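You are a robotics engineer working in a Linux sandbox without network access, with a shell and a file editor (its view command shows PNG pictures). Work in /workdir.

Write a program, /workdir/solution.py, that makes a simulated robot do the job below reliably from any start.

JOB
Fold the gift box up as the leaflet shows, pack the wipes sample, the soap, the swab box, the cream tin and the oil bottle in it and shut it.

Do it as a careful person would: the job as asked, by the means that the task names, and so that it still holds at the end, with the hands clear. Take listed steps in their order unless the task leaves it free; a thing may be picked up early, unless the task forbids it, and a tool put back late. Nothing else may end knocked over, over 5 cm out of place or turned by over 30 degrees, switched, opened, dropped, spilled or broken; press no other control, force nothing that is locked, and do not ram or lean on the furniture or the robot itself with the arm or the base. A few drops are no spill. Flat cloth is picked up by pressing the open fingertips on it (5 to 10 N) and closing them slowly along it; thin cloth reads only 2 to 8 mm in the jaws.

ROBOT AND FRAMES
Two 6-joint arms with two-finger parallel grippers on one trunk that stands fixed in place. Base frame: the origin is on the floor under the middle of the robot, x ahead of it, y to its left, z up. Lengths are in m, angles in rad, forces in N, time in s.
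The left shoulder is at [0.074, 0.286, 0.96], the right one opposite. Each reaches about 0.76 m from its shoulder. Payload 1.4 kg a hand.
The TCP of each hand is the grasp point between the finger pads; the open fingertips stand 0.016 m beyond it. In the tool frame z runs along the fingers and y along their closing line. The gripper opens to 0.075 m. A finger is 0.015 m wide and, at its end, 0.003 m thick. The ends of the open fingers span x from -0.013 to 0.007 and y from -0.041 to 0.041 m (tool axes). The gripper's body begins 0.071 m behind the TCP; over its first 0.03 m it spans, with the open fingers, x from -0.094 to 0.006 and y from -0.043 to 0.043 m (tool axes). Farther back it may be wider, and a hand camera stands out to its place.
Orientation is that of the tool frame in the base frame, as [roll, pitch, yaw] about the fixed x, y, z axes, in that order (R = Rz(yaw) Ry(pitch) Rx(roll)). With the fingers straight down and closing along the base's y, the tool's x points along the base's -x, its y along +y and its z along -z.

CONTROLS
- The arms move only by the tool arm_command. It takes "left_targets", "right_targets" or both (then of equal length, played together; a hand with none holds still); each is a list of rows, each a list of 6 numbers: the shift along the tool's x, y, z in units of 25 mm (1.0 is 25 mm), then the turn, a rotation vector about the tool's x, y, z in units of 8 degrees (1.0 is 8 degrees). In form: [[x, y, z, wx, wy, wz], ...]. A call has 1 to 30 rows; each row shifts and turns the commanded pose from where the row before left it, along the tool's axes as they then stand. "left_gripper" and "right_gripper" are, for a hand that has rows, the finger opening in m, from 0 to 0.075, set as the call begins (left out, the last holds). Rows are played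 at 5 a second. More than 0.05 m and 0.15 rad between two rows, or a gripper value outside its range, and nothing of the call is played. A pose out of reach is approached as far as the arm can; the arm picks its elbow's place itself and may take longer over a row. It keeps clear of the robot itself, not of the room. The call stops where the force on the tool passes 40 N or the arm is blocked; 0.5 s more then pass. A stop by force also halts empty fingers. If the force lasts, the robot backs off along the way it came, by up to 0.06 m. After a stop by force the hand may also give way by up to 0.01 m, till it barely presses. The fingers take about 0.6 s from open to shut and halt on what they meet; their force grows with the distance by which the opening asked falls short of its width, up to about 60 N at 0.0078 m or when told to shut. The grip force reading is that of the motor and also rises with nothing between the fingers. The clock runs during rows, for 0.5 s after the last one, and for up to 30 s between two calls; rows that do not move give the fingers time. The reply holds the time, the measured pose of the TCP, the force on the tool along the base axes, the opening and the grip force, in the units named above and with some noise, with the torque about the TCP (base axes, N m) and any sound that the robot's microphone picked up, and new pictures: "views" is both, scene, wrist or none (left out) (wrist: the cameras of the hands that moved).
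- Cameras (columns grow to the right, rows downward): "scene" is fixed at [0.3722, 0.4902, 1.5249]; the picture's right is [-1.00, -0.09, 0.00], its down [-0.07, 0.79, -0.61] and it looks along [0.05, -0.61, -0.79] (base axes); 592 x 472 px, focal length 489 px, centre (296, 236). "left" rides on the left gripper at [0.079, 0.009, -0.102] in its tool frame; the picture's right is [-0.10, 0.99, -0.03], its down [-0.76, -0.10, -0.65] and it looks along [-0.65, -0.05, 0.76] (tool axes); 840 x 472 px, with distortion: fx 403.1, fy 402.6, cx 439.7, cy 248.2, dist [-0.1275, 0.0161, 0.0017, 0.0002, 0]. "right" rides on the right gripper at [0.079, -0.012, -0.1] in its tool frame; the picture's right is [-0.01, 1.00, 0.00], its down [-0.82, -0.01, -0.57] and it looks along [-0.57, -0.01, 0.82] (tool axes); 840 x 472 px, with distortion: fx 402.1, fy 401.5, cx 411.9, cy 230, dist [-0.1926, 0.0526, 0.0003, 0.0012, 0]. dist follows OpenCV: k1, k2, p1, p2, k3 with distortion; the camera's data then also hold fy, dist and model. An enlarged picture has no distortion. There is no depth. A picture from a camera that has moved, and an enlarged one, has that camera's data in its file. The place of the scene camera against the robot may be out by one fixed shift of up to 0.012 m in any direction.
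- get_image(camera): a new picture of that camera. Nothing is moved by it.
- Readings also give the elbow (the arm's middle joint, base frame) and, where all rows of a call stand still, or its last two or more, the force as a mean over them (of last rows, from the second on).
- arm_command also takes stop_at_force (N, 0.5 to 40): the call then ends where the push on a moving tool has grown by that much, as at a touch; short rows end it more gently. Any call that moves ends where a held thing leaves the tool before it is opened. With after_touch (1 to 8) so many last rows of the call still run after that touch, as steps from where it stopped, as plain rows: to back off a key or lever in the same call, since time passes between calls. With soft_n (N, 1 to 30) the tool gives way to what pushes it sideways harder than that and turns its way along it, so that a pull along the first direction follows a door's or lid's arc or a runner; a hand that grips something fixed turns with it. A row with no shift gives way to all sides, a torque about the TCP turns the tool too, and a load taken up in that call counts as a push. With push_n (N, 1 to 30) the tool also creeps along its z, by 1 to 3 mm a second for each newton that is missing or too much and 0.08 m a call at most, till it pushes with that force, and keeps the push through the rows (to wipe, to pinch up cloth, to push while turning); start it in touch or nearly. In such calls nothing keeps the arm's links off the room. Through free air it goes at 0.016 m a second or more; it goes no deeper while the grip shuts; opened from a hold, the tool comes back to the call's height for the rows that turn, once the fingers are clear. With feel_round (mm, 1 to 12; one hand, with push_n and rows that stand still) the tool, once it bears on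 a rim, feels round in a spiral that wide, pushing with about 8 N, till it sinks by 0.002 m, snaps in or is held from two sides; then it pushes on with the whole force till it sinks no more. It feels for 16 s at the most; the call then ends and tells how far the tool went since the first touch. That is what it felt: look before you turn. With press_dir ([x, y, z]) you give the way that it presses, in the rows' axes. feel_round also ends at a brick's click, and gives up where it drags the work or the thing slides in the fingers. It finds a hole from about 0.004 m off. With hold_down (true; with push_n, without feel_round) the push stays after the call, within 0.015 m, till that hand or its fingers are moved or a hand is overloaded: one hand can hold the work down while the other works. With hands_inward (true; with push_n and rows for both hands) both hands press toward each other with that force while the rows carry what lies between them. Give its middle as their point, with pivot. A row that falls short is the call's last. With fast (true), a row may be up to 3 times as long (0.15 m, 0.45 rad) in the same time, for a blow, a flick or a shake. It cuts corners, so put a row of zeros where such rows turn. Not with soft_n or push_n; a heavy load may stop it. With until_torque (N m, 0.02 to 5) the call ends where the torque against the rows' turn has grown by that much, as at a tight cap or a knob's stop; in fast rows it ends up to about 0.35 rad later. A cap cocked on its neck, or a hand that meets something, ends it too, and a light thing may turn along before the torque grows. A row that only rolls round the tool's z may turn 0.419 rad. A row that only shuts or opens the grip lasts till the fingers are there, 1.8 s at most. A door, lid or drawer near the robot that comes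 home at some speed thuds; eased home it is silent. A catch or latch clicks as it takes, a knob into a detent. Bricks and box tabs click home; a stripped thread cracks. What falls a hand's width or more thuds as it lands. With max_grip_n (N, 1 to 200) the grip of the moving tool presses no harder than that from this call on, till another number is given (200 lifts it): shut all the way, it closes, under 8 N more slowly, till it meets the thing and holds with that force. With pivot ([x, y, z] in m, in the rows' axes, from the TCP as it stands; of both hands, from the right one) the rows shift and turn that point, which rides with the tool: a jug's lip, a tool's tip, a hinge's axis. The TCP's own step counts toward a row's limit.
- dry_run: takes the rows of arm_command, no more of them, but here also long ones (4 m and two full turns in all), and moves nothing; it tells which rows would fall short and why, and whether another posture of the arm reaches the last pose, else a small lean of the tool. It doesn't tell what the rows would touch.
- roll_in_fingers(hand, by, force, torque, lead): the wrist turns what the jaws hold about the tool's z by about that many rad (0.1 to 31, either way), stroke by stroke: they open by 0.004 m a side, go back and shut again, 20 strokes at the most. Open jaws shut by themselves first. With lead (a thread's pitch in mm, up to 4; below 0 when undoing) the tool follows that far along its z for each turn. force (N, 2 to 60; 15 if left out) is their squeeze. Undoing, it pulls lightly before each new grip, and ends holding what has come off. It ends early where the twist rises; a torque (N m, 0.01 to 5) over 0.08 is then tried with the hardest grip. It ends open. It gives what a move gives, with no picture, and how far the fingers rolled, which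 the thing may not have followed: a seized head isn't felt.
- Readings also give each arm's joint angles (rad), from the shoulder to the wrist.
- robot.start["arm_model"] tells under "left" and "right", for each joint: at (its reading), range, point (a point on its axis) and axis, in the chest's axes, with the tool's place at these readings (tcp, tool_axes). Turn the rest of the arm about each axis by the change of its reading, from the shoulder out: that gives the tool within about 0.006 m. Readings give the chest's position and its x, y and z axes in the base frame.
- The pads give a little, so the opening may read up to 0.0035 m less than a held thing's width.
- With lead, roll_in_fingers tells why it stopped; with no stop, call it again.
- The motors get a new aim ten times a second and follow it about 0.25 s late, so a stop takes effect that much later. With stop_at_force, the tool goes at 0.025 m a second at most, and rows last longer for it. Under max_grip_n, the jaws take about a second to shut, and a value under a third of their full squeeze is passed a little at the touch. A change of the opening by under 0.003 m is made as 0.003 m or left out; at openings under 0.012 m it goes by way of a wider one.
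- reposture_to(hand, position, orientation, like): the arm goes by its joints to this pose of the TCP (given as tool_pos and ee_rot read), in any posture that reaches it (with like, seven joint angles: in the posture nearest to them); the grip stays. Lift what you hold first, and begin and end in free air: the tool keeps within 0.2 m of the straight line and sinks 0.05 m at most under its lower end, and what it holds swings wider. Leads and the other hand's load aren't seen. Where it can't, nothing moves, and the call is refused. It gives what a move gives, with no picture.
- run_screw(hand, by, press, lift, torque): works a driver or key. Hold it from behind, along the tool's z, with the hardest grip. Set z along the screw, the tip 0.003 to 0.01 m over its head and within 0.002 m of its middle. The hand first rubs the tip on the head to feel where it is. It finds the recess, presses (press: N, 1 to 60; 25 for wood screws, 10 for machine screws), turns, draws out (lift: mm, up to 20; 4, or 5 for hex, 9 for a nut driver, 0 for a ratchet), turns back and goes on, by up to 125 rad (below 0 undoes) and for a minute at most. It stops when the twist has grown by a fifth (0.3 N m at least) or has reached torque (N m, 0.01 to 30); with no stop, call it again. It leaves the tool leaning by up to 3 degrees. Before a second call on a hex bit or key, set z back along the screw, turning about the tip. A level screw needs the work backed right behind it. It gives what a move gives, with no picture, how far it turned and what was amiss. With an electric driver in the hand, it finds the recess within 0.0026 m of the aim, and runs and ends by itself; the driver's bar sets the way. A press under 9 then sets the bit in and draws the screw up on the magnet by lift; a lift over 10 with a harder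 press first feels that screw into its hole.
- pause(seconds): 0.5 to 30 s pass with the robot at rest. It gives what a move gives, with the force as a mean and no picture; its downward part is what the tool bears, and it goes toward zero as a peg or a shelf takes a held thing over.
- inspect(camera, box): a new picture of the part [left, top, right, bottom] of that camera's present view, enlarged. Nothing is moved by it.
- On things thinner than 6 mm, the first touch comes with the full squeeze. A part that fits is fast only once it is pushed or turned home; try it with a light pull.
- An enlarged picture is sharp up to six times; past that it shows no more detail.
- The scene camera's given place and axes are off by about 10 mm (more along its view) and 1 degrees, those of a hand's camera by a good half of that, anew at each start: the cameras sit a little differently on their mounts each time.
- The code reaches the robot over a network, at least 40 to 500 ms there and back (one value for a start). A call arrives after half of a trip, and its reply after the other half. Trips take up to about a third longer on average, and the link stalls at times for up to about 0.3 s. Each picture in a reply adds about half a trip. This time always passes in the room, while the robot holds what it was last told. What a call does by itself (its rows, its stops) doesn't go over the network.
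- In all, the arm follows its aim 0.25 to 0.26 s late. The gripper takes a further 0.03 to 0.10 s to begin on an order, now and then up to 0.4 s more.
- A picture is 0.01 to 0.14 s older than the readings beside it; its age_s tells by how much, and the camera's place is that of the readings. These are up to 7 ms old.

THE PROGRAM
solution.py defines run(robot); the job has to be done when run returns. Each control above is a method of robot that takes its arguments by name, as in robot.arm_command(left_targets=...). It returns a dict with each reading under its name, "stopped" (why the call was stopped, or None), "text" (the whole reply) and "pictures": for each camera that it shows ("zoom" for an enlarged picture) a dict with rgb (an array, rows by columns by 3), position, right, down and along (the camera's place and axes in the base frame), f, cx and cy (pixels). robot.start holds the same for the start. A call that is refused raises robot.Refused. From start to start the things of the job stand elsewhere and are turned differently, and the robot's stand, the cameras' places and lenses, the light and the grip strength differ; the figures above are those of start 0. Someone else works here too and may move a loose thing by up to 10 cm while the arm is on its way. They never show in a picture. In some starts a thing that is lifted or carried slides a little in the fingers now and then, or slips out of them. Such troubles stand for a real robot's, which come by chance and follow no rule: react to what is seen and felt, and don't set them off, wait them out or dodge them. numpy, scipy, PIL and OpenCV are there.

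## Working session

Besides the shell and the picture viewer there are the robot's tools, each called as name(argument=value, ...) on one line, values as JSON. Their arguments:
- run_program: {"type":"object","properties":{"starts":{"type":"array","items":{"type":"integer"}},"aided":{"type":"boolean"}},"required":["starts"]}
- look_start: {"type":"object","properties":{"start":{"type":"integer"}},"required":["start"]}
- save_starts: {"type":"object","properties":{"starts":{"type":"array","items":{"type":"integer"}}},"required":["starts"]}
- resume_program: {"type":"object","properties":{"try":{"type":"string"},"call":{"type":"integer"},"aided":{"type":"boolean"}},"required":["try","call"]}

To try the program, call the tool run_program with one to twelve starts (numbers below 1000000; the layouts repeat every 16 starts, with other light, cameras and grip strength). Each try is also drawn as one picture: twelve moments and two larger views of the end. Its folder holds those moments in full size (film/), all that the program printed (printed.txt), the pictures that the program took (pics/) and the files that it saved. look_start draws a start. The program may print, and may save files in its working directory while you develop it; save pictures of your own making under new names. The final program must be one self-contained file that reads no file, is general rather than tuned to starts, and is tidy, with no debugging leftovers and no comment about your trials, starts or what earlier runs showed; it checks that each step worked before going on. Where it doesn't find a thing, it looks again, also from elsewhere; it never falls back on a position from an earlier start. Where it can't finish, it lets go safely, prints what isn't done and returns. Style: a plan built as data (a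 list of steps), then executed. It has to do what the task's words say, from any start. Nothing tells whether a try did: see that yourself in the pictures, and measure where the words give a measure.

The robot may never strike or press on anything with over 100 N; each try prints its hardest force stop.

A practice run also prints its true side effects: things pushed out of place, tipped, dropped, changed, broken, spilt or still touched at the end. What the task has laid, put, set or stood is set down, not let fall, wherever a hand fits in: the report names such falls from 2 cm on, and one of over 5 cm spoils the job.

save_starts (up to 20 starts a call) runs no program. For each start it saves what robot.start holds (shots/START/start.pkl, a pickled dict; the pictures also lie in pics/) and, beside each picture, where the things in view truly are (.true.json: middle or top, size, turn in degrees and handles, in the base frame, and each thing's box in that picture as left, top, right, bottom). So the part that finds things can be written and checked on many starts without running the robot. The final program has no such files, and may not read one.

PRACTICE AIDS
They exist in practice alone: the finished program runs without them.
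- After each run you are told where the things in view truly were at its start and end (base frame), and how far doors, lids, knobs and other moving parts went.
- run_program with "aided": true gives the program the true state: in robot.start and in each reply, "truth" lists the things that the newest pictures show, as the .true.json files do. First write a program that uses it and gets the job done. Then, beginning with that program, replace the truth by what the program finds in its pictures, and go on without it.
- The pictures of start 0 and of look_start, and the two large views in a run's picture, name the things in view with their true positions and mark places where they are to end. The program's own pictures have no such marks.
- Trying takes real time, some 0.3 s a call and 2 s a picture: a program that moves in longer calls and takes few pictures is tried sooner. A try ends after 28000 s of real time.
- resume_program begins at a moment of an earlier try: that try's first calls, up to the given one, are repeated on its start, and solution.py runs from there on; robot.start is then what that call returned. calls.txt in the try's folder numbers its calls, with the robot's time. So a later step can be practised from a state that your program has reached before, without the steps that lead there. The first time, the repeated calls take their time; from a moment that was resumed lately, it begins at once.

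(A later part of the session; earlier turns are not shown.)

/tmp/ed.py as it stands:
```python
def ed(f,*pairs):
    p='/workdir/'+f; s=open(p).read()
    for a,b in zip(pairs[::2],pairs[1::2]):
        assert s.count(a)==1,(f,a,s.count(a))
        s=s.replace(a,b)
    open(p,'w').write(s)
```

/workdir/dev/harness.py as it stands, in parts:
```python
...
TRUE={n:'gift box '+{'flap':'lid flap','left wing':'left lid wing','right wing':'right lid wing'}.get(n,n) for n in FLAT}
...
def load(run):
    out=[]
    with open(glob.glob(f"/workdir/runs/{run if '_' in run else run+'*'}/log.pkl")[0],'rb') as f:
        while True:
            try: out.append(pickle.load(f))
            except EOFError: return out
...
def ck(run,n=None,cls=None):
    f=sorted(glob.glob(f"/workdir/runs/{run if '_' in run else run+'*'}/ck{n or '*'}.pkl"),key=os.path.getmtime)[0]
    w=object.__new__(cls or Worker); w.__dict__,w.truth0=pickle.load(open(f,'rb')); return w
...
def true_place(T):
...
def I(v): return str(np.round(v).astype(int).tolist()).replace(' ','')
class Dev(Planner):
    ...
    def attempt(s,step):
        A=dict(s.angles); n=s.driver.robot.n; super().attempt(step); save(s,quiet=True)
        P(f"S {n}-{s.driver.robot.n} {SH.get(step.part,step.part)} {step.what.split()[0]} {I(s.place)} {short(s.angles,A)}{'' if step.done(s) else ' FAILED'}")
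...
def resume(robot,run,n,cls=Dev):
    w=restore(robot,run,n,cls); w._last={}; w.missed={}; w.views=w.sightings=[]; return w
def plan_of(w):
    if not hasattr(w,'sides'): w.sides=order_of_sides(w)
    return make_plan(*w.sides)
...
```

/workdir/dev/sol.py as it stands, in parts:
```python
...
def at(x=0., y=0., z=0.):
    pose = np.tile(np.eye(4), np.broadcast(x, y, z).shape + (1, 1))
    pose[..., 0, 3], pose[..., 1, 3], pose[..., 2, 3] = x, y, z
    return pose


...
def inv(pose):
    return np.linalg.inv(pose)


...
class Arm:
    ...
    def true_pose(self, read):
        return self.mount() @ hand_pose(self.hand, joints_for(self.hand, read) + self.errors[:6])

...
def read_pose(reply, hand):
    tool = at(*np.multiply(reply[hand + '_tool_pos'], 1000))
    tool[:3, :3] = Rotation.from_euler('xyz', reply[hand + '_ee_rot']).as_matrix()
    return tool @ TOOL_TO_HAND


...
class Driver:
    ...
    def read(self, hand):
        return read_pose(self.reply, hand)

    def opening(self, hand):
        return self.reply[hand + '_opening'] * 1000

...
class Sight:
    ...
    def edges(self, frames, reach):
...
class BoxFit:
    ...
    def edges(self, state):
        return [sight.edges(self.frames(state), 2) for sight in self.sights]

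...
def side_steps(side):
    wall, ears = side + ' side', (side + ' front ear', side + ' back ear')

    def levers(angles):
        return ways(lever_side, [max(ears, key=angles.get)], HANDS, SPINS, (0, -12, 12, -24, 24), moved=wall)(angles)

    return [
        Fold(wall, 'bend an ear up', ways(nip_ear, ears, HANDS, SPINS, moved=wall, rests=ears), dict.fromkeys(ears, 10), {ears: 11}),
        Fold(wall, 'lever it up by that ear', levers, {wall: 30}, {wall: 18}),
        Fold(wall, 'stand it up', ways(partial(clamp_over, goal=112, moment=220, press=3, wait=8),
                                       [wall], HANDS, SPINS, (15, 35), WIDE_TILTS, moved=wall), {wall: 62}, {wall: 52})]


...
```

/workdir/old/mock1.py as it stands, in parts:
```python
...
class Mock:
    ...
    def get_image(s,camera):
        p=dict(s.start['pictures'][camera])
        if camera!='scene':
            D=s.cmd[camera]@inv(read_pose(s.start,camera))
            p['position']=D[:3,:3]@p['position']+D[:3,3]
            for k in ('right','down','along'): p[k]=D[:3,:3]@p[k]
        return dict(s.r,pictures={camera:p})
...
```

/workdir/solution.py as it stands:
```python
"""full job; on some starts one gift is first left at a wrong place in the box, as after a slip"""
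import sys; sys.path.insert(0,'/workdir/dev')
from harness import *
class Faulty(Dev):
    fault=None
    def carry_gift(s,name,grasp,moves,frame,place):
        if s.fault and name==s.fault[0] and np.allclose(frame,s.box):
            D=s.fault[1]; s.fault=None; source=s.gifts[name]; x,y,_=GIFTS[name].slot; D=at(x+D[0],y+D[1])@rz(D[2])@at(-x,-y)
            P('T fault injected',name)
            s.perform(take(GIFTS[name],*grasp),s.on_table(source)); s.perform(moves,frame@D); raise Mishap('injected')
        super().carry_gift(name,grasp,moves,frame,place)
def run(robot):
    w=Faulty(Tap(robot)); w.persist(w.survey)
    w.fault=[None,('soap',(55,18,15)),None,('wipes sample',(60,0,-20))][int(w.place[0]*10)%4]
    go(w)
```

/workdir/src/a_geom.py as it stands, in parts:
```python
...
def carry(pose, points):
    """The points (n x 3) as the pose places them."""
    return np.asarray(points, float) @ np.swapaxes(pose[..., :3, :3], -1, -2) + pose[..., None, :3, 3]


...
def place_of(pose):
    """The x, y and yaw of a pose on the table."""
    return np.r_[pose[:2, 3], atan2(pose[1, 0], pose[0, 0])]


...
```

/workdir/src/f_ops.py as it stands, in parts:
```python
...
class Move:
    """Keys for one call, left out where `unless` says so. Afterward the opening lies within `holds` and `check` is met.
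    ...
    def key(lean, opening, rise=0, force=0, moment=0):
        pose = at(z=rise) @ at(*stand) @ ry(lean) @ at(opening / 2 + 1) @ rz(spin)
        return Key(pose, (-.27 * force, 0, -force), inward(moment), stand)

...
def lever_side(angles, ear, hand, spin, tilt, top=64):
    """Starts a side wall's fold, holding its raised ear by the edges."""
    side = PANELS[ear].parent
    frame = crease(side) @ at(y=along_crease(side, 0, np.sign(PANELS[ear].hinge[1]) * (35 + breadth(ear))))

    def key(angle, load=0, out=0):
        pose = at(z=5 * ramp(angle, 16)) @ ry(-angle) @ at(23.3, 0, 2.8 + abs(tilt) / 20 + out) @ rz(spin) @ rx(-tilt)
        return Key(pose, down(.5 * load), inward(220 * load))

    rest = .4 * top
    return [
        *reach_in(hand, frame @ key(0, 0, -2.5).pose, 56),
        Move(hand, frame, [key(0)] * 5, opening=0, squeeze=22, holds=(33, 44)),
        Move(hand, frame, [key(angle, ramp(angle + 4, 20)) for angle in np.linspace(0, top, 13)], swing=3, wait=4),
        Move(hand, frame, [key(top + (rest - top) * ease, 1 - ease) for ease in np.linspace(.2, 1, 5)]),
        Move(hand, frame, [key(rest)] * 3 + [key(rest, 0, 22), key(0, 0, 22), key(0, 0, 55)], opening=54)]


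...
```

```bash
cd /workdir && cat dev/pinch.py; cat dev/ed.py; cat dev/build; ls runs/087_start65/ck*.pkl | head -50 | tr '\n' ' '
```

```text
import sys; sys.path.insert(0,'/workdir/dev')
from harness import *
old=sol.tuck_front
def tuck(angles,hand,spin,last,tilt):
    m=old(angles,hand,spin,last,tilt); i=[k for k,x in enumerate(m) if x.locates][0]
    return m[:i]+[replace(m[i-1],opening=50),replace(m[i-5],opening=70),replace(m[3],opening=70)]
def run(robot):
    sol.tuck_front=tuck
    w=resume_any(robot,{'078_start27':487})
    w.attempt(plan_of(w)[15])
    sol.tuck_front=old
    w.attempt(plan_of(w)[15])
def ed(f,*pairs):
    p='/workdir/'+f; s=open(p).read()
    for a,b in zip(pairs[::2],pairs[1::2]):
        assert s.count(a)==1,(f,a,s.count(a))
        s=s.replace(a,b)
    open(p,'w').write(s)
#!/bin/bash
cd /workdir; python - <<'P'
import glob
open('dev/sol.py','w').write('\n\n'.join(open(f).read() for f in sorted(glob.glob('src/*.py'))))
P
runs/087_start65/ck1019.pkl runs/087_start65/ck1053.pkl runs/087_start65/ck1094.pkl runs/087_start65/ck1135.pkl runs/087_start65/ck1176.pkl runs/087_start65/ck1254.pkl runs/087_start65/ck1289.pkl runs/087_start65/ck1314.pkl runs/087_start65/ck1334.pkl runs/087_start65/ck1354.pkl runs/087_start65/ck1373.pkl runs/087_start65/ck1418.pkl runs/087_start65/ck1424.pkl runs/087_start65/ck1430.pkl runs/087_start65/ck1436.pkl runs/087_start65/ck1442.pkl runs/087_start65/ck1448.pkl runs/087_start65/ck145.pkl runs/087_start65/ck1454.pkl runs/087_start65/ck1460.pkl runs/087_start65/ck1466.pkl runs/087_start65/ck1472.pkl runs/087_start65/ck1478.pkl runs/087_start65/ck163.pkl runs/087_start65/ck233.pkl runs/087_start65/ck261.pkl runs/087_start65/ck297.pkl runs/087_start65/ck314.pkl runs/087_start65/ck331.pkl runs/087_start65/ck348.pkl runs/087_start65/ck369.pkl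 runs/087_start65/ck386.pkl runs/087_start65/ck400.pkl runs/087_start65/ck414.pkl runs/087_start65/ck430.pkl runs/087_start65/ck447.pkl runs/087_start65/ck464.pkl runs/087_start65/ck479.pkl runs/087_start65/ck494.pkl runs/087_start65/ck509.pkl runs/087_start65/ck532.pkl runs/087_start65/ck577.pkl runs/087_start65/ck603.pkl runs/087_start65/ck639.pkl runs/087_start65/ck673.pkl runs/087_start65/ck705.pkl runs/087_start65/ck739.pkl runs/087_start65/ck756.pkl runs/087_start65/ck775.pkl runs/087_start65/ck811.pkl 
```

```bash
cd /workdir && python - <<'E'
import sys; sys.path.insert(0,'dev')
from ed import ed
ed('src/f_ops.py','''    """Starts a side wall's fold, holding its raised ear by the edges."""
''','''    """Starts a side wall's fold, holding its raised ear by the edges.

    It lets go while the side is still steep, or the inner fingertip would open into the slit beside the ear and stick there.
    """
''','''    rest = .4 * top
''','''    release = .68 * top
''','''        Move(hand, frame, [key(top + (rest - top) * ease, 1 - ease) for ease in np.linspace(.2, 1, 5)]),
        Move(hand, frame, [key(rest)] * 3 + [key(rest, 0, 22), key(0, 0, 22), key(0, 0, 55)], opening=54)]''',
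'''        Move(hand, frame, [key(top + (release - top) * ease, 1 - .6 * ease) for ease in np.linspace(.25, 1, 4)]),
        Move(hand, frame, [key(release, 0, out) for out in (1, 2, 3, 22)] + [key(0, 0, 30), key(0, 0, 55)], opening=48)]''')
E
dev/build; cat > dev/lever.py <<'E'
import sys; sys.path.insert(0,'/workdir/dev')
from harness import *
old=sol.lever_side
def lever(*a,**k):
    m=old(*a,**k); l=m[-1]
    return m[:-1]+[replace(l,keys=l.keys[:3]),replace(l,keys=l.keys[3:4]),replace(l,keys=l.keys[4:])]
class D(Dev):
    def do(s,m,frame):
        super().do(m,frame)
        if not m.arrive and (m.opening in (48,None)) and 33<s.driver.opening(m.hand)<50: s.driver.robot.get_image(camera=m.hand)
def run(robot):
    sol.lever_side=lever
    w=resume(robot,'087_start65',261,D)
    p=plan_of(w)
    w.attempt(p[4]); w.attempt(p[5])
E
cp dev/lever.py solution.py
```

```text
(no output)
```

resume_program(try="087_start65", call=261, aided=true)

```text
start 65: the program ran to its end; ended at 634 s after 59 calls; force stops 0; side effects: none; picture: runs/088_start65/film.png
truly, at the start (base frame, m): gift box middle [0.449, 0.17, 0.732], turned -23.0 degrees; wipes sample middle [0.367, -0.203, 0.741], turned -87.0 degrees; gift box inside top [0.45, 0.171, 0.734], turned -23.0 degrees; soap middle [0.557, -0.069, 0.74], turned 163.0 degrees; swab box middle [0.33, -0.033, 0.739], turned -72.0 degrees; cream tin middle [0.298, -0.2, 0.739], turned -76.0 degrees; oil bottle middle [0.434, -0.13, 0.739], turned 99.0 degrees; gift box left front ear middle [0.282, 0.144, 0.732], turned to -0.0 degrees (shut 90.0, open 0.0); gift box wall top middle [0.405, 0.066, 0.732], turned to 0.0 degrees (shut 90.0, open 0.0); gift box front wall middle [0.415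, 0.09, 0.732], turned to -0.1 degrees (shut 90.0, open 0.0); gift box inner wall middle [0.395, 0.043, 0.732], turned to 0.0 degrees (shut 90.0, open 0.0); gift box left side middle [0.316, 0.226, 0.732], turned to -0.0 degrees (shut 90.0, open 0.0); gift box left back ear middle [0.35, 0.305, 0.732], turned to 0.0 degrees (shut 90.0, open 0.0); gift box back wall middle [0.483, 0.25, 0.732], turned to -0.0 degrees (shut 90.0, open 0.0); gift box right front ear middle [0.547, 0.031, 0.732], turned to -0.0 degrees (shut 90.0, open 0.0); gift box right side middle [0.582, 0.113, 0.732], turned to -0.0 degrees (shut 90.0, open 0.0)
truly, at the end (base frame, m): gift box middle [0.394, 0.043, 0.732], turned -34.0 degrees; wipes sample middle [0.367, -0.203, 0.741], turned -87.0 degrees; gift box inside top [0.395, 0.044, 0.734], turned -34.0 degrees; soap middle [0.557, -0.069, 0.74], turned 163.0 degrees; swab box middle [0.459, 0.438, 0.739], turned -53.0 degrees; cream tin middle [0.298, -0.2, 0.739], turned -76.0 degrees; oil bottle middle [0.507, -0.242, 0.739], turned 17.0 degrees; gift box left front ear middle [0.235, 0.041, 0.752], turned to 0.1 degrees (shut 90.0, open 0.0); gift box left side middle [0.285, 0.116, 0.753], turned to 65.2 degrees (shut 90.0, open 0.0); gift box front wall middle [0.346, -0.029, 0.732], turned to 1.0 degrees (shut 90.0, open 0.0); gift box wall top middle [0.331, -0.051, 0.733], turned to 0.0 degrees (shut 90.0, open 0.0); gift box inner wall middle [0.317, -0.072, 0.733], turned to 0.0 degrees (shut 90.0, open 0.0); gift box left back ear middle [0.337, 0.184, 0.755], turned to 12.1 degrees (shut 90.0, open 0.0); gift box back wall middle [0.442, 0.115, 0.732], turned to -0.4 degrees (shut 90.0, open 0.0); gift box right front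 ear middle [0.453, -0.105, 0.752], turned to -0.0 degrees (shut 90.0, open 0.0); gift box right side middle [0.503, -0.03, 0.753], turned to 64.6 degrees (shut 90.0, open 0.0)
truly, parts that move: gift box left front ear turns from 90 (shut) to 0 (open) degrees: -0 at the start, -0.1 to 0.1 on the way, 0.1 at the end; gift box wall top turns from 90 (shut) to 0 (open) degrees: 0 at the start, 0 to 0 on the way, 0 at the end; gift box front wall turns from 90 (shut) to 0 (open) degrees: -0.1 at the start, -0.1 to 1.1 on the way, 1 at the end; gift box inner wall turns from 90 (shut) to 0 (open) degrees: 0 at the start, 0 to 0 on the way, 0 at the end; gift box left side turns from 90 (shut) to 0 (open) degrees: -0 at the start, -0.1 to 111.7 on the way, 65.2 at the end; gift box left back ear turns from 90 (shut) to 0 (open) degrees: 0 at the start, 0 to 37.5 on the way, 12.1 at the end; gift box back wall turns from 90 (shut) to 0 (open) degrees: -0 at the start, -3.7 to 0.3 on the way, -0.4 at the end; gift box right front ear turns from 90 (shut) to 0 (open) degrees: -0 at the start, -0 to -0 on the way, -0 at the end
```

```bash
cd /workdir && cat runs/088_start65/out.txt | cut -c1-150 | sed -n 8,30p; python - <<'E'
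import sys; sys.path.insert(0,'/workdir/dev')
from harness import *
run='088_start65'; w=ck(run,None,Dev); T=dict(w.truth0)
for e in load(run):
    for t in e['r'].get('truth') or []: T[t['name']]=dict(t,_n=e['n'])
    if 284<=e['n']<=300 and e['name']=='arm_command':
        h='left' if 'left_targets' in e['kw'] else 'right'; r=e['r']; B=at(z=w.table)@w.fix@true_place(T); H=inv(B)@w.arms[h].true_pose(read_pose(r,h)); o=r[h+'_opening']*500
        print(e['n'],h[0],*map(I,carry(H,[[-o,0,0],[o,0,0]])),T[TRUE['left side']]['now'],T[TRUE['left back ear']]['now'],I(place_of(B)),T['gift box']['tilt'])
E
ls runs/088_start65/pics
```

```text
  look 274 2 0.81 UNSURE err [0,1,0] 
  look 280 4 0.83  err [-1,1,0] 
  way right [-145,87,3] z [0,-4,9] y [0,-9,-4] q [64,65,-34,31,-4,6]
  hover [0.6 1.6 0.1]
  286 1 r d[-1,-1,3] 0deg F[0,1,-1] o55.4 g0
  287 2 r d[-1,1,2] 0deg F[0,-1,-1] o38.6 g21
  289 3 r d[-1,0,1] 0deg F[1,1,0] o38.6 g21 ls=63 [394,50,735,-33,1]
  291 4 r d[0,-2,-4] 1deg F[-1,1,0] o38.6 g21 ls=44 [394,45,732,-34,0]
  293 5 r d[-2,-1,-2] 1deg F[0,0,0] o48.4 g0 ls=34
  295 6 r d[-3,-3,-5] 1deg F[-1,-3,0] o48.4 g0
  297 7 r d[1,-3,-8] 1deg F[0,1,0] o48.4 g0
  look 304 2 0.85  err [-2,1,0] 
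S 261-304 ls lever [390,44,-35] ls=34
  way left [-143,0,9] z [-2,3,9] y [-1,-10,2] q [-19,24,55,0,-18,-74]
  hover [ 0.  -0.7  0. ]
  308 1 l d[-1,-1,1] 0deg F[0,0,0] o38.0 g0
  310 2 l d[-1,0,0] 0deg F[1,-1,-1] o2.0 g56 ls=75 [396,46,733,-34,1]
  312 3 l d[-2,-1,1] 1deg F[0,0,-1] o2.0 g56 bw=-4 lid=2 ls=112 lbe=12 [395,44,733,-34,1]
  313 4 l d[0,-3,0] 1deg F[-2,0,0] o2.0 g55 bw=-1 lid=0 ls=82
  314 5 l d[-1,-3,-2] 0deg F[0,1,1] o24.9 g0 ls=65
  look 320 2 0.79  err [-5,1,0] 
S 304-320 ls stand [385,42,-34] ls=66
286 r [-120,88,6] [-175,88,6] 0.4 13.7 [392,46,-34] 0
287 r [-126,89,8] [-165,89,8] 0.4 13.9 [391,47,-34] 0
288 r [-119,88,12] [-136,88,47] 62.6 13.3 [390,48,-34] 1
289 r [-119,88,12] [-136,88,47] 62.6 13.3 [390,48,-34] 1
291 r [-123,89,8] [-151,90,35] 44.3 12.9 [390,43,-34] 0
293 r [-121,90,9] [-156,90,43] 33.6 12.9 [391,43,-34] 0
295 r [-109,88,19] [-144,88,53] 33.6 12.9 [391,43,-34] 0
297 r [-122,88,52] [-170,88,52] 33.6 12.9 [391,43,-34] 0
299 r [40,-61,217] [86,-2,207] 33.6 12.9 [391,43,-34] 0
300_right.json
300_right.png
304_right.json
304_right.png
313_left.json
313_left.png
314_right.json
314_right.png
319_left.json
319_left.png
320_right.json
320_right.png
326_right.json
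326_right.png
331_right.json
331_right.png
333_right.json
333_right.png
335_right.json
335_right.png
337_right.json
337_right.png
339_right.json
339_right.png
345_left.json
345_left.png
346_right.json
346_right.png
349_left.json
349_left.png
351_left.json
351_left.png
362_left.json
362_left.png
363_right.json
363_right.png
```

```bash
cd /workdir && python - <<'E'
import sys; sys.path.insert(0,'dev')
from ed import ed
ed('src/i_steps.py',"levers, {wall: 30}","levers, {wall: 33}")
E
dev/build; cp dev/sol.py solution.py
python -c "
import ast;ast.parse(open('solution.py').read())"; df -h /workdir | tail -1
```

```text
/dev/vda        252G   21G   61G  26% /
```

run_program(starts=[112,113,114,115,116,117,118,119])

```text
start 112: the program ran to its end; ended at 2136 s after 823 calls; force stops 0; side effects: none; picture: runs/089_start112/film.png
truly, at the start (base frame, m): gift box middle [0.414, 0.071, 0.741], turned -87.0 degrees; wipes sample middle [0.337, -0.27, 0.75], turned 70.0 degrees; gift box inside top [0.416, 0.071, 0.742], turned -87.0 degrees; soap middle [0.511, -0.357, 0.749], turned 128.0 degrees; swab box middle [0.572, -0.136, 0.748], turned 70.0 degrees; cream tin middle [0.36, -0.189, 0.748], turned 3.0 degrees; oil bottle middle [0.437, -0.3, 0.748], turned 75.0 degrees; tub nozzle middle [0.424, 0.392, 0.752], turned -145.0 degrees; wipes roll middle [0.42, 0.574, 0.781], turned -114.0 degrees; gift box left front ear middle [0.318, 0.21, 0.741], turned to -0.0 degrees (shut 90.0, open 0.0); tub nozzle middle [0.512, 0.46, 0.752], turned -113.0 degrees; gift box left side middle [0.407, 0.215, 0.741], turned to -0.0 degrees (shut 90.0, open 0.0); gift box right front ear middle [0.332, -0.077, 0.741], turned to -0.0 degrees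 (shut 90.0, open 0.0); gift box right side middle [0.421, -0.073, 0.741], turned to -0.0 degrees (shut 90.0, open 0.0); gift box left back ear middle [0.493, 0.218, 0.741], turned to 0.0 degrees (shut 90.0, open 0.0); wipes roll middle [0.587, 0.53, 0.781], turned -96.0 degrees
truly, at the end (base frame, m): gift box middle [0.423, -0.038, 0.741], turned 24.0 degrees; wipes roll middle [0.42, 0.574, 0.781], turned -114.0 degrees; tub nozzle middle [0.424, 0.392, 0.752], turned -145.0 degrees; tub nozzle middle [0.512, 0.46, 0.752], turned -113.0 degrees
truly, parts that move: gift box left front ear turns from 90 (shut) to 0 (open) degrees: -0 at the start, -1 to 152.7 on the way, 89.6 at the end; gift box left side turns from 90 (shut) to 0 (open) degrees: -0 at the start, -0.1 to 132.1 on the way, 89.7 at the end; gift box right front ear turns from 90 (shut) to 0 (open) degrees: -0 at the start, -1.1 to 153.6 on the way, 89.6 at the end; gift box right side turns from 90 (shut) to 0 (open) degrees: -0 at the start, -0.1 to 132.7 on the way, 89.7 at the end; gift box left back ear turns from 90 (shut) to 0 (open) degrees: 0 at the start, 0 to 158 on the way, 89.8 at the end; gift box right back ear turns from 90 (shut) to 0 (open) degrees: 0 at the start, 0 to 157.8 on the way, 89.7 at the end; gift box right lid wing turns from 90 (shut) to 0 (open) degrees: 0 at the start, 0 to 161.1 on the way, 96.2 at the end; gift box front wall turns from 90 (shut) to 0 (open) degrees: -0.1 at the start, -0.1 to 90 on the way, 89.3 at the end
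right side: bend an ear up
right side: lever it up by that ear
right side: stand it up
left side: bend an ear up
left side: lever it up by that ear
left side: stand it up
left side's crease: press it home
right side's crease: press it home
right back ear: turn it in
right front ear: turn it in
left back ear: turn it in
left front ear: turn it in
front wall: start its fold
front wall: push it up
front wall: bend its top over
front wall: tuck the inner wall in
flap: start the fold of the back wall, which lifts the lid off the table
flap: fold it in
left wing: start its fold
left wing: crease it
right wing: start its fold
right wing: crease it
back wall: push it up
wipes sample: pack it
soap: pack it
swab box: pack it
cream tin: pack it
oil bottle: pack it
lid: shut it with the wings and the flap inside
The box is folded, packed and shut.

start 113: the program ran to its end; ended at 2426 s after 1072 calls; force stops 0; side effects: none; picture: runs/089_start113/film.png
truly, at the start (base frame, m): gift box middle [0.449, 0.17, 0.736], turned -23.0 degrees; wipes sample middle [0.367, -0.203, 0.745], turned -87.0 degrees; gift box inside top [0.45, 0.171, 0.737], turned -23.0 degrees; soap middle [0.557, -0.069, 0.744], turned 163.0 degrees; swab box middle [0.33, -0.033, 0.743], turned -72.0 degrees; cream tin middle [0.298, -0.2, 0.743], turned -76.0 degrees; oil bottle middle [0.434, -0.13, 0.743], turned 99.0 degrees; gift box left front ear middle [0.282, 0.144, 0.736], turned to -0.0 degrees (shut 90.0, open 0.0); gift box wall top middle [0.405, 0.066, 0.736], turned to 0.0 degrees (shut 90.0, open 0.0); gift box inner wall middle [0.395, 0.043, 0.736], turned to 0.0 degrees (shut 90.0, open 0.0); gift box front wall middle [0.415, 0.09, 0.736], turned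 to -0.1 degrees (shut 90.0, open 0.0); gift box left side middle [0.316, 0.226, 0.736], turned to -0.0 degrees (shut 90.0, open 0.0); gift box left back ear middle [0.35, 0.305, 0.736], turned to 0.0 degrees (shut 90.0, open 0.0); gift box back wall middle [0.483, 0.25, 0.736], turned to -0.0 degrees (shut 90.0, open 0.0); gift box right front ear middle [0.547, 0.031, 0.736], turned to -0.0 degrees (shut 90.0, open 0.0); gift box right side middle [0.582, 0.113, 0.736], turned to -0.0 degrees (shut 90.0, open 0.0)
truly, at the end (base frame, m): gift box inside top [0.356, 0.162, 0.737], turned -150.0 degrees; tub nozzle middle [0.48, 0.571, 0.747], turned -66.0 degrees; gift box wall top middle [0.325, 0.217, 0.781], turned to 87.5 degrees (shut 90.0, open 0.0); gift box front wall middle [0.323, 0.22, 0.758], turned to 89.3 degrees (shut 90.0, open 0.0); gift box inner wall middle [0.327, 0.213, 0.759], turned to 91.6 degrees (shut 90.0, open 0.0); gift box lid flap middle [0.329, 0.209, 0.756], turned to 83.8 degrees (shut 90.0, open 0.0); wipes roll middle [0.528, 0.629, 0.776], turned -56.0 degrees
truly, parts that move: gift box left front ear turns from 90 (shut) to 0 (open) degrees: -0 at the start, -1.5 to 151.4 on the way, 89.6 at the end; gift box wall top turns from 90 (shut) to 0 (open) degrees: 0 at the start, 0 to 97.9 on the way, 87.5 at the end; gift box inner wall turns from 90 (shut) to 0 (open) degrees: 0 at the start, 0 to 111 on the way, 91.6 at the end; gift box front wall turns from 90 (shut) to 0 (open) degrees: -0.1 at the start, -0.1 to 90.9 on the way, 89.3 at the end; gift box left side turns from 90 (shut) to 0 (open) degrees: -0 at the start, -0.1 to 132.2 on the way, 90.2 at the end; gift box left back ear turns from 90 (shut) to 0 (open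) degrees: 0 at the start, 0 to 158.1 on the way, 89.4 at the end; gift box back wall turns from 90 (shut) to 0 (open) degrees: -0 at the start, -3.4 to 90.7 on the way, 87.4 at the end; gift box right front ear turns from 90 (shut) to 0 (open) degrees: -0 at the start, -1.4 to 155 on the way, 89.6 at the end
right side: bend an ear up
right side: lever it up by that ear
right side: stand it up
left side: bend an ear up
left side: lever it up by that ear
left side: stand it up
left side's crease: press it home
right side's crease: press it home
right back ear: turn it in
right front ear: turn it in
left back ear: turn it in
left front ear: turn it in
front wall: start its fold
front wall: push it up
front wall: bend its top over
front wall: tuck the inner wall in
flap: start the fold of the back wall, which lifts the lid off the table
flap: fold it in
left wing: start its fold
left wing: crease it
right wing: start its fold
right wing: crease it
back wall: push it up
wipes sample: pack it
soap: pack it
  trouble: a move ended early (stopped in row 9 (right hand): the held thing left the tool; the commanded pose is now the measured one)
soap: pack it
  trouble: the soap is not where it was
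soap: pack it
swab box: pack it
  trouble: the swab box is not where it was
swab box: pack it
cream tin: pack it
oil bottle: pack it
lid: shut it with the wings and the flap inside
The box is folded, packed and shut.

start 114: the program ran to its end; ended at 2342 s after 985 calls; force stops 0; side effects: none; picture: runs/089_start114/film.png
truly, at the start (base frame, m): gift box middle [0.367, 0.252, 0.742], turned -23.0 degrees; wipes sample middle [0.339, 0.049, 0.751], turned -179.0 degrees; gift box inside top [0.368, 0.254, 0.743], turned -23.0 degrees; soap middle [0.25, -0.024, 0.75], turned 168.0 degrees; swab box middle [0.387, -0.071, 0.749], turned 21.0 degrees; cream tin middle [0.508, -0.006, 0.749], turned 115.0 degrees; oil bottle middle [0.303, -0.094, 0.749], turned 102.0 degrees; gift box back wall middle [0.401, 0.332, 0.742], turned to -0.0 degrees (shut 90.0, open 0.0); gift box front wall middle [0.333, 0.172, 0.742], turned to -0.1 degrees (shut 90.0, open 0.0); gift box left side middle [0.235, 0.309, 0.742], turned to -0.0 degrees (shut 90.0, open 0.0); gift box wall top middle [0.323, 0.149, 0.742], turned to 0.0 degrees (shut 90.0, open 0.0); gift box left back ear middle [0.269, 0.388, 0.742], turned to 0.0 degrees (shut 90.0, open 0.0); gift box inner wall middle [0.313, 0.125, 0.742], turned to 0.0 degrees (shut 90.0, open 0.0); gift box left front ear middle [0.2, 0.227, 0.742], turned to -0.0 degrees (shut 90.0, open 0.0); gift box lid middle [0.433, 0.407, 0.742], turned to 0.1 degrees (shut 90.0, open 0.0); gift box right side middle [0.5, 0.196, 0.742], turned to -0.0 degrees (shut 90.0, open 0.0)
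truly, at the end (base frame, m): gift box inside top [0.334, 0.044, 0.743], turned -12.0 degrees; tub nozzle middle [0.178, 0.666, 0.753], turned -47.0 degrees; tub nozzle middle [0.329, 0.662, 0.753], turned -125.0 degrees; wipes roll middle [0.227, 0.795, 0.782], turned -99.0 degrees; wipes roll middle [0.366, 0.809, 0.782], turned -34.0 degrees; tub nozzle middle [0.467, 0.683, 0.753], turned -143.0 degrees; wipes roll middle [0.442, 0.759, 0.782], turned -71.0 degrees
truly, parts that move: gift box back wall turns from 90 (shut) to 0 (open) degrees: -0 at the start, -3.9 to 90.7 on the way, 87.4 at the end; gift box front wall turns from 90 (shut) to 0 (open) degrees: -0.1 at the start, -2.1 to 90.6 on the way, 89.3 at the end; gift box left side turns from 90 (shut) to 0 (open) degrees: -0 at the start, -0.1 to 132.6 on the way, 89.1 at the end; gift box wall top turns from 90 (shut) to 0 (open) degrees: 0 at the start, 0 to 98.2 on the way, 87.6 at the end; gift box left back ear turns from 90 (shut) to 0 (open) degrees: 0 at the start, 0 to 155.6 on the way, 89.5 at the end; gift box inner wall turns from 90 (shut) to 0 (open) degrees: 0 at the start, 0 to 111.1 on the way, 91.4 at the end; gift box left front ear turns from 90 (shut) to 0 (open) degrees: -0 at the start, -1 to 152.6 on the way, 89.6 at the end; gift box lid turns from 90 (shut) to 0 (open) degrees: 0.1 at the start, -0.6 to 95.8 on the way, 95.7 at the end
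right side: bend an ear up
right side: lever it up by that ear
right side: stand it up
left side: bend an ear up
left side: lever it up by that ear
left side: stand it up
left side's crease: press it home
right side's crease: press it home
right back ear: turn it in
right front ear: turn it in
left back ear: turn it in
left front ear: turn it in
front wall: start its fold
front wall: push it up
front wall: bend its top over
front wall: tuck the inner wall in
flap: start the fold of the back wall, which lifts the lid off the table
flap: fold it in
left wing: start its fold
left wing: crease it
right wing: start its fold
right wing: crease it
back wall: push it up
wipes sample: pack it
soap: pack it
swab box: pack it
cream tin: pack it
oil bottle: pack it
lid: shut it with the wings and the flap inside
The box is folded, packed and shut.

start 115: the program ran to its end; ended at 2370 s after 967 calls; force stops 0; side effects: none; picture: runs/089_start115/film.png
truly, at the start (base frame, m): gift box middle [0.291, 0.141, 0.747], turned -73.0 degrees; wipes sample middle [0.474, -0.17, 0.756], turned 150.0 degrees; gift box inside top [0.293, 0.142, 0.748], turned -73.0 degrees; soap middle [0.458, -0.061, 0.755], turned -16.0 degrees; swab box middle [0.32, -0.143, 0.754], turned 86.0 degrees; cream tin middle [0.258, -0.06, 0.756], turned 62.0 degrees; oil bottle middle [0.362, -0.076, 0.754], turned -20.0 degrees; gift box right front ear middle [0.247, -0.023, 0.747], turned to -0.0 degrees (shut 90.0, open 0.0); gift box back wall middle [0.374, 0.166, 0.747], turned to -0.0 degrees (shut 90.0, open 0.0); gift box right side middle [0.333, 0.003, 0.747], turned to -0.0 degrees (shut 90.0, open 0.0); gift box front wall middle [0.208, 0.116, 0.747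], turned to -0.0 degrees (shut 90.0, open 0.0); gift box wall top middle [0.183, 0.109, 0.747], turned to -0.0 degrees (shut 90.0, open 0.0); gift box inner wall middle [0.159, 0.101, 0.747], turned to -0.0 degrees (shut 90.0, open 0.0); gift box left side middle [0.25, 0.279, 0.747], turned to 0.0 degrees (shut 90.0, open 0.0); gift box right back ear middle [0.415, 0.028, 0.747], turned to 0.0 degrees (shut 90.0, open 0.0); gift box lid middle [0.452, 0.19, 0.747], turned to -0.0 degrees (shut 90.0, open 0.0)
truly, at the end (base frame, m): gift box middle [0.329, 0.015, 0.747], turned -16.0 degrees; wipes roll middle [0.177, 0.649, 0.787], turned -25.0 degrees; tub nozzle middle [0.156, 0.498, 0.758], turned -119.0 degrees; tub nozzle middle [0.253, 0.533, 0.758], turned -97.0 degrees; wipes roll middle [0.285, 0.692, 0.787], turned -44.0 degrees; tub nozzle middle [0.368, 0.628, 0.758], turned -60.0 degrees; wipes roll middle [0.387, 0.722, 0.787], turned -67.0 degrees
truly, parts that move: gift box right front ear turns from 90 (shut) to 0 (open) degrees: -0 at the start, -1 to 155.5 on the way, 89.6 at the end; gift box back wall turns from 90 (shut) to 0 (open) degrees: -0 at the start, -3.6 to 90.7 on the way, 87.4 at the end; gift box right side turns from 90 (shut) to 0 (open) degrees: -0 at the start, -0.1 to 132.1 on the way, 90 at the end; gift box front wall turns from 90 (shut) to 0 (open) degrees: -0 at the start, -0 to 92 on the way, 89.3 at the end; gift box wall top turns from 90 (shut) to 0 (open) degrees: -0 at the start, -0 to 98.2 on the way, 87.7 at the end; gift box inner wall turns from 90 (shut) to 0 (open) degrees: -0 at the start, -0 to 111.2 on the way, 91.4 at the end; gift box left side turns from 90 (shut) to 0 (open) degrees: 0 at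 the start, 0 to 132 on the way, 89.8 at the end; gift box right back ear turns from 90 (shut) to 0 (open) degrees: 0 at the start, 0 to 157.9 on the way, 89.4 at the end
right side: bend an ear up
right side: lever it up by that ear
right side: stand it up
left side: bend an ear up
left side: lever it up by that ear
left side: stand it up
left side's crease: press it home
right side's crease: press it home
right back ear: turn it in
right front ear: turn it in
left back ear: turn it in
  trouble: the oil bottle is not where it was
left back ear: turn it in
left front ear: turn it in
front wall: start its fold
front wall: push it up
front wall: bend its top over
front wall: tuck the inner wall in
flap: start the fold of the back wall, which lifts the lid off the table
flap: fold it in
left wing: start its fold
left wing: crease it
right wing: start its fold
right wing: crease it
back wall: push it up
wipes sample: pack it
soap: pack it
swab box: pack it
cream tin: pack it
oil bottle: pack it
lid: shut it with the wings and the flap inside
The box is folded, packed and shut.

start 116: the program ran to its end; ended at 2207 s after 949 calls; force stops 0; side effects: none; picture: runs/089_start116/film.png
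truly, at the start (base frame, m): gift box middle [0.336, 0.264, 0.748], turned 76.0 degrees; wipes sample middle [0.553, 0.061, 0.758], turned 102.0 degrees; gift box inside top [0.334, 0.265, 0.75], turned 76.0 degrees; soap middle [0.461, 0.046, 0.757], turned -105.0 degrees; swab box middle [0.346, 0.05, 0.756], turned 135.0 degrees; cream tin middle [0.505, -0.052, 0.756], turned -154.0 degrees; oil bottle middle [0.393, -0.085, 0.756], turned 21.0 degrees; gift box back wall middle [0.252, 0.286, 0.748], turned to -0.0 degrees (shut 90.0, open 0.0); gift box front wall middle [0.42, 0.243, 0.748], turned to -0.1 degrees (shut 90.0, open 0.0); gift box wall top middle [0.445, 0.237, 0.748], turned to 0.0 degrees (shut 90.0, open 0.0); gift box right side middle [0.372, 0.404, 0.748], turned to -0.0 degrees (shut 90.0, open 0.0); gift box inner wall middle [0.47, 0.23, 0.748], turned to 0.0 degrees (shut 90.0, open 0.0); gift box right back ear middle [0.288, 0.425, 0.748], turned to 0.0 degrees (shut 90.0, open 0.0); gift box left side middle [0.301, 0.124, 0.748], turned to -0.0 degrees (shut 90.0, open 0.0); gift box right front ear middle [0.458, 0.382, 0.748], turned to -0.0 degrees (shut 90.0, open 0.0); gift box lid middle [0.173, 0.306, 0.748], turned to 0.1 degrees (shut 90.0, open 0.0)
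truly, at the end (base frame, m): gift box middle [0.458, 0.136, 0.748], turned 136.0 degrees; wipes sample middle [0.315, 0.497, 0.758], turned 174.0 degrees; gift box inside top [0.457, 0.135, 0.75], turned 136.0 degrees; soap middle [0.478, 0.473, 0.757], turned 13.0 degrees; swab box middle [0.434, 0.538, 0.756], turned -173.0 degrees; cream tin middle [0.303, -0.112, 0.756], turned -138.0 degrees; oil bottle middle [0.257, 0.425, 0.756], turned 115.0 degrees; tub nozzle middle [0.153, 0.579, 0.76], turned -30.0 degrees; tub nozzle middle [0.243, 0.618, 0.76], turned -110.0 degrees; wipes roll middle [0.172, 0.727, 0.788], turned -38.0 degrees; tub nozzle middle [0.385, 0.735, 0.76], turned -114.0 degrees; wipes roll middle [0.353, 0.803, 0.788], turned -78.0 degrees; gift box right side middle [0.369, 0.221, 0.771], turned to 86.5 degrees (shut 90.0, open 0.0); gift box right front ear middle [0.433, 0.247, 0.773], turned to 86.0 degrees (shut 90.0, open 0.0)
truly, parts that move: gift box back wall turns from 90 (shut) to 0 (open) degrees: -0 at the start, -3.4 to 44 on the way, 16.8 at the end; gift box front wall turns from 90 (shut) to 0 (open) degrees: -0.1 at the start, -3.9 to 89.7 on the way, 51.6 at the end; gift box wall top turns from 90 (shut) to 0 (open) degrees: 0 at the start, 0 to 114 on the way, 59.5 at the end; gift box right side turns from 90 (shut) to 0 (open) degrees: -0 at the start, -0.1 to 132 on the way, 86.5 at the end; gift box inner wall turns from 90 (shut) to 0 (open) degrees: 0 at the start, 0 to 108.1 on the way, 57 at the end; gift box right back ear turns from 90 (shut) to 0 (open) degrees: 0 at the start, 0 to 158.1 on the way, 92 at the end; gift box left side turns from 90 (shut) to 0 (open) degrees: -0 at the start, -0.1 to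 132.2 on the way, 86.4 at the end; gift box right front ear turns from 90 (shut) to 0 (open) degrees: -0 at the start, -1 to 154.3 on the way, 86 at the end
right side: bend an ear up
right side: lever it up by that ear
right side: stand it up
left side: bend an ear up
left side: lever it up by that ear
left side: stand it up
left side's crease: press it home
right side's crease: press it home
right back ear: turn it in
right front ear: turn it in
left back ear: turn it in
left front ear: turn it in
front wall: start its fold
front wall: push it up
front wall: bend its top over
front wall: bend its top over
front wall: tuck the inner wall in
  trouble: the fingers do not hold what they should
flap: start the fold of the back wall, which lifts the lid off the table
flap: fold it in
left wing: start its fold
left wing: crease it
right wing: start its fold
right wing: crease it
back wall: push it up
  trouble: there is no room for it
back wall: push it up
  trouble: there is no room for it
back wall: push it up
  trouble: there is no room for it
back wall: push it up
  trouble: there is no room for it
back wall: push it up
  trouble: there is no room for it
back wall: push it up
  trouble: there is no room for it
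back wall: push it up
  trouble: there is no room for it
back wall: push it up
  trouble: there is no room for it
back wall: push it up
  trouble: there is no room for it
back wall: push it up
  trouble: there is no room for it
back wall: push it up
  trouble: there is no room for it
Giving up, as the step does not work. Not done: back wall, wipes sample, soap, swab box, cream tin, oil bottle, lid.

start 117: the program ran to its end; ended at 2558 s after 1025 calls; force stops 0; side effects: none; picture: runs/089_start117/film.png
truly, at the start (base frame, m): gift box middle [0.394, 0.336, 0.748], turned -9.0 degrees; wipes sample middle [0.413, -0.049, 0.757], turned -55.0 degrees; gift box inside top [0.394, 0.337, 0.749], turned -9.0 degrees; soap middle [0.509, -0.054, 0.756], turned -83.0 degrees; swab box middle [0.396, 0.087, 0.755], turned 14.0 degrees; cream tin middle [0.468, -0.131, 0.755], turned 13.0 degrees; oil bottle middle [0.253, -0.049, 0.755], turned 116.0 degrees; gift box left front ear middle [0.237, 0.27, 0.748], turned to -0.0 degrees (shut 90.0, open 0.0); gift box front wall middle [0.38, 0.25, 0.748], turned to -0.1 degrees (shut 90.0, open 0.0); gift box left side middle [0.251, 0.358, 0.748], turned to -0.0 degrees (shut 90.0, open 0.0); gift box wall top middle [0.376, 0.224, 0.748], turned to 0.0 degrees (shut 90.0, open 0.0); gift box inner wall middle [0.372, 0.199, 0.748], turned to 0.0 degrees (shut 90.0, open 0.0); gift box left back ear middle [0.265, 0.443, 0.748], turned to 0.0 degrees (shut 90.0, open 0.0); gift box back wall middle [0.407, 0.421, 0.748], turned to -0.0 degrees (shut 90.0, open 0.0); gift box right front ear middle [0.522, 0.225, 0.748], turned to -0.0 degrees (shut 90.0, open 0.0); gift box right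 side middle [0.536, 0.313, 0.748], turned to -0.0 degrees (shut 90.0, open 0.0)
truly, at the end (base frame, m): gift box middle [0.346, 0.139, 0.747], turned -174.0 degrees; tub nozzle middle [0.28, 0.604, 0.759], turned -126.0 degrees; tub nozzle middle [0.425, 0.661, 0.759], turned -33.0 degrees; gift box wall top middle [0.34, 0.2, 0.793], turned to 87.6 degrees (shut 90.0, open 0.0); gift box front wall middle [0.34, 0.203, 0.77], turned to 89.3 degrees (shut 90.0, open 0.0); tub nozzle middle [0.535, 0.647, 0.759], turned -128.0 degrees; gift box right side middle [0.225, 0.127, 0.77], turned to 89.8 degrees (shut 90.0, open 0.0)
truly, parts that move: gift box left front ear turns from 90 (shut) to 0 (open) degrees: -0 at the start, -0 to 154.5 on the way, 89.6 at the end; gift box front wall turns from 90 (shut) to 0 (open) degrees: -0.1 at the start, -4.3 to 91.2 on the way, 89.3 at the end; gift box left side turns from 90 (shut) to 0 (open) degrees: -0 at the start, -0 to 132.5 on the way, 90.2 at the end; gift box wall top turns from 90 (shut) to 0 (open) degrees: 0 at the start, 0 to 98 on the way, 87.6 at the end; gift box inner wall turns from 90 (shut) to 0 (open) degrees: 0 at the start, 0 to 108.9 on the way, 91.4 at the end; gift box left back ear turns from 90 (shut) to 0 (open) degrees: 0 at the start, -1.1 to 153.5 on the way, 89.4 at the end; gift box back wall turns from 90 (shut) to 0 (open) degrees: -0 at the start, -0.3 to 90.6 on the way, 87.4 at the end; gift box right front ear turns from 90 (shut) to 0 (open) degrees: -0 at the start, -0 to 156.8 on the way, 89.6 at the end
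right side: bend an ear up
right side: lever it up by that ear
right side: stand it up
left side: bend an ear up
left side: lever it up by that ear
left side: stand it up
left side's crease: press it home
right side's crease: press it home
right back ear: turn it in
right front ear: turn it in
left back ear: turn it in
left front ear: turn it in
front wall: start its fold
front wall: push it up
front wall: bend its top over
front wall: tuck the inner wall in
flap: start the fold of the back wall, which lifts the lid off the table
flap: fold it in
left wing: start its fold
left wing: crease it
right wing: start its fold
right wing: crease it
back wall: push it up
wipes sample: pack it
  trouble: a move ended early (stopped in row 6 (left hand): the held thing left the tool; the commanded pose is now the measured one)
wipes sample: pack it
  trouble: the wipes sample is not where it was
wipes sample: pack it
soap: pack it
swab box: pack it
cream tin: pack it
oil bottle: pack it
lid: shut it with the wings and the flap inside
The box is folded, packed and shut.

start 118: the program ran to its end; ended at 2029 s after 877 calls; force stops 0; side effects: none; picture: runs/089_start118/film.png
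truly, at the start (base frame, m): gift box middle [0.375, 0.277, 0.749], turned -118.0 degrees; wipes sample middle [0.588, -0.012, 0.758], turned -67.0 degrees; gift box inside top [0.376, 0.276, 0.75], turned -118.0 degrees; soap middle [0.496, -0.166, 0.757], turned 112.0 degrees; swab box middle [0.416, -0.08, 0.756], turned 53.0 degrees; cream tin middle [0.345, -0.12, 0.756], turned 113.0 degrees; oil bottle middle [0.597, -0.119, 0.756], turned 11.0 degrees; gift box right side middle [0.307, 0.149, 0.749], turned to -0.0 degrees (shut 90.0, open 0.0); gift box right front ear middle [0.228, 0.191, 0.749], turned to -0.0 degrees (shut 90.0, open 0.0); gift box right back ear middle [0.383, 0.109, 0.749], turned to 0.0 degrees (shut 90.0, open 0.0); gift box front wall middle [0.298, 0.318, 0.749], turned to -0.1 degrees (shut 90.0, open 0.0); gift box back wall middle [0.451, 0.236, 0.749], turned to -0.0 degrees (shut 90.0, open 0.0); gift box right lid wing middle [0.463, 0.079, 0.749], turned to 0.0 degrees (shut 90.0, open 0.0); gift box wall top middle [0.275, 0.33, 0.749], turned to 0.0 degrees (shut 90.0, open 0.0); gift box inner wall middle [0.253, 0.341, 0.749], turned to 0.0 degrees (shut 90.0, open 0.0); gift box lid middle [0.523, 0.198, 0.749], turned to 0.1 degrees (shut 90.0, open 0.0)
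truly, at the end (base frame, m): gift box middle [0.447, 0.087, 0.749], turned 34.0 degrees; tub nozzle middle [0.282, 0.515, 0.76], turned -109.0 degrees; wipes roll middle [0.375, 0.691, 0.789], turned -88.0 degrees; wipes roll middle [0.458, 0.663, 0.789], turned -145.0 degrees; tub nozzle middle [0.483, 0.543, 0.76], turned -136.0 degrees
truly, parts that move: gift box right side turns from 90 (shut) to 0 (open) degrees: -0 at the start, -0 to 132 on the way, 89.8 at the end; gift box right front ear turns from 90 (shut) to 0 (open) degrees: -0 at the start, -0 to 152.8 on the way, 89.6 at the end; gift box right back ear turns from 90 (shut) to 0 (open) degrees: 0 at the start, -0.8 to 157.6 on the way, 89.4 at the end; gift box front wall turns from 90 (shut) to 0 (open) degrees: -0.1 at the start, -3.6 to 92.1 on the way, 89.3 at the end; gift box back wall turns from 90 (shut) to 0 (open) degrees: -0 at the start, -3.4 to 90.7 on the way, 87.4 at the end; gift box right lid wing turns from 90 (shut) to 0 (open) degrees: 0 at the start, 0 to 164 on the way, 97.2 at the end; gift box wall top turns from 90 (shut) to 0 (open) degrees: 0 at the start, 0 to 98.3 on the way, 87.4 at the end; gift box inner wall turns from 90 (shut) to 0 (open) degrees: 0 at the start, 0 to 111.3 on the way, 91.7 at the end
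left side: bend an ear up
left side: lever it up by that ear
left side: stand it up
right side: bend an ear up
right side: lever it up by that ear
right side: stand it up
right side's crease: press it home
left side's crease: press it home
left back ear: turn it in
left front ear: turn it in
right back ear: turn it in
right front ear: turn it in
front wall: start its fold
front wall: push it up
front wall: bend its top over
front wall: tuck the inner wall in
flap: start the fold of the back wall, which lifts the lid off the table
flap: fold it in
right wing: start its fold
right wing: crease it
left wing: start its fold
left wing: crease it
back wall: push it up
wipes sample: pack it
soap: pack it
swab box: pack it
cream tin: pack it
oil bottle: pack it
lid: shut it with the wings and the flap inside
The box is folded, packed and shut.

start 119: the program ran to its end; ended at 2498 s after 893 calls; force stops 0; side effects: none; picture: runs/089_start119/film.png
truly, at the start (base frame, m): gift box middle [0.452, 0.218, 0.738], turned -97.0 degrees; wipes sample middle [0.459, -0.239, 0.747], turned -92.0 degrees; gift box inside top [0.454, 0.218, 0.74], turned -97.0 degrees; soap middle [0.592, -0.1, 0.746], turned -77.0 degrees; swab box middle [0.286, -0.206, 0.745], turned 82.0 degrees; cream tin middle [0.323, -0.095, 0.745], turned 174.0 degrees; oil bottle middle [0.348, -0.021, 0.745], turned 66.0 degrees; gift box right front ear middle [0.347, 0.085, 0.738], turned to -0.0 degrees (shut 90.0, open 0.0); gift box inner wall middle [0.315, 0.234, 0.738], turned to 0.0 degrees (shut 90.0, open 0.0); gift box wall top middle [0.34, 0.231, 0.738], turned to 0.0 degrees (shut 90.0, open 0.0); gift box front wall middle [0.366, 0.228, 0.738],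 turned to -0.1 degrees (shut 90.0, open 0.0); gift box right side middle [0.435, 0.075, 0.738], turned to -0.0 degrees (shut 90.0, open 0.0); gift box right back ear middle [0.521, 0.065, 0.738], turned to 0.0 degrees (shut 90.0, open 0.0); gift box back wall middle [0.538, 0.208, 0.738], turned to -0.0 degrees (shut 90.0, open 0.0); gift box left front ear middle [0.38, 0.371, 0.738], turned to -0.0 degrees (shut 90.0, open 0.0); gift box left side middle [0.469, 0.361, 0.738], turned to -0.0 degrees (shut 90.0, open 0.0)
truly, at the end (base frame, m): gift box middle [0.358, 0.075, 0.738], turned -10.0 degrees; tub nozzle middle [0.348, 0.517, 0.749], turned -61.0 degrees; wipes roll middle [0.383, 0.591, 0.778], turned -48.0 degrees; wipes roll middle [0.507, 0.596, 0.778], turned -79.0 degrees; tub nozzle middle [0.53, 0.526, 0.749], turned -96.0 degrees; gift box left back ear middle [0.274, 0.152, 0.761], turned to 89.4 degrees (shut 90.0, open 0.0)
truly, parts that move: gift box right front ear turns from 90 (shut) to 0 (open) degrees: -0 at the start, -1.8 to 156.9 on the way, 89.6 at the end; gift box inner wall turns from 90 (shut) to 0 (open) degrees: 0 at the start, 0 to 111.1 on the way, 92.6 at the end; gift box wall top turns from 90 (shut) to 0 (open) degrees: 0 at the start, 0 to 98.5 on the way, 86.5 at the end; gift box front wall turns from 90 (shut) to 0 (open) degrees: -0.1 at the start, -0.1 to 91.3 on the way, 89.3 at the end; gift box right side turns from 90 (shut) to 0 (open) degrees: -0 at the start, -0.2 to 132.1 on the way, 90.2 at the end; gift box right back ear turns from 90 (shut) to 0 (open) degrees: 0 at the start, 0 to 156.6 on the way, 89.4 at the end; gift box back wall turns from 90 (shut) to 0 (open) degrees: -0 at the start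, -3.5 to 90.7 on the way, 87.4 at the end; gift box left front ear turns from 90 (shut) to 0 (open) degrees: -0 at the start, -0.5 to 153.2 on the way, 89.6 at the end
left side: bend an ear up
left side: lever it up by that ear
left side: stand it up
right side: bend an ear up
right side: lever it up by that ear
right side: stand it up
right side's crease: press it home
left side's crease: press it home
left back ear: turn it in
left front ear: turn it in
right back ear: turn it in
right front ear: turn it in
front wall: start its fold
front wall: push it up
front wall: bend its top over
front wall: tuck the inner wall in
flap: start the fold of the back wall, which lifts the lid off the table
flap: fold it in
right wing: start its fold
right wing: crease it
left wing: start its fold
left wing: crease it
back wall: push it up
wipes sample: pack it
soap: pack it
swab box: pack it
cream tin: pack it
oil bottle: pack it
lid: shut it with the wings and the flap inside
The box is folded, packed and shut.
```

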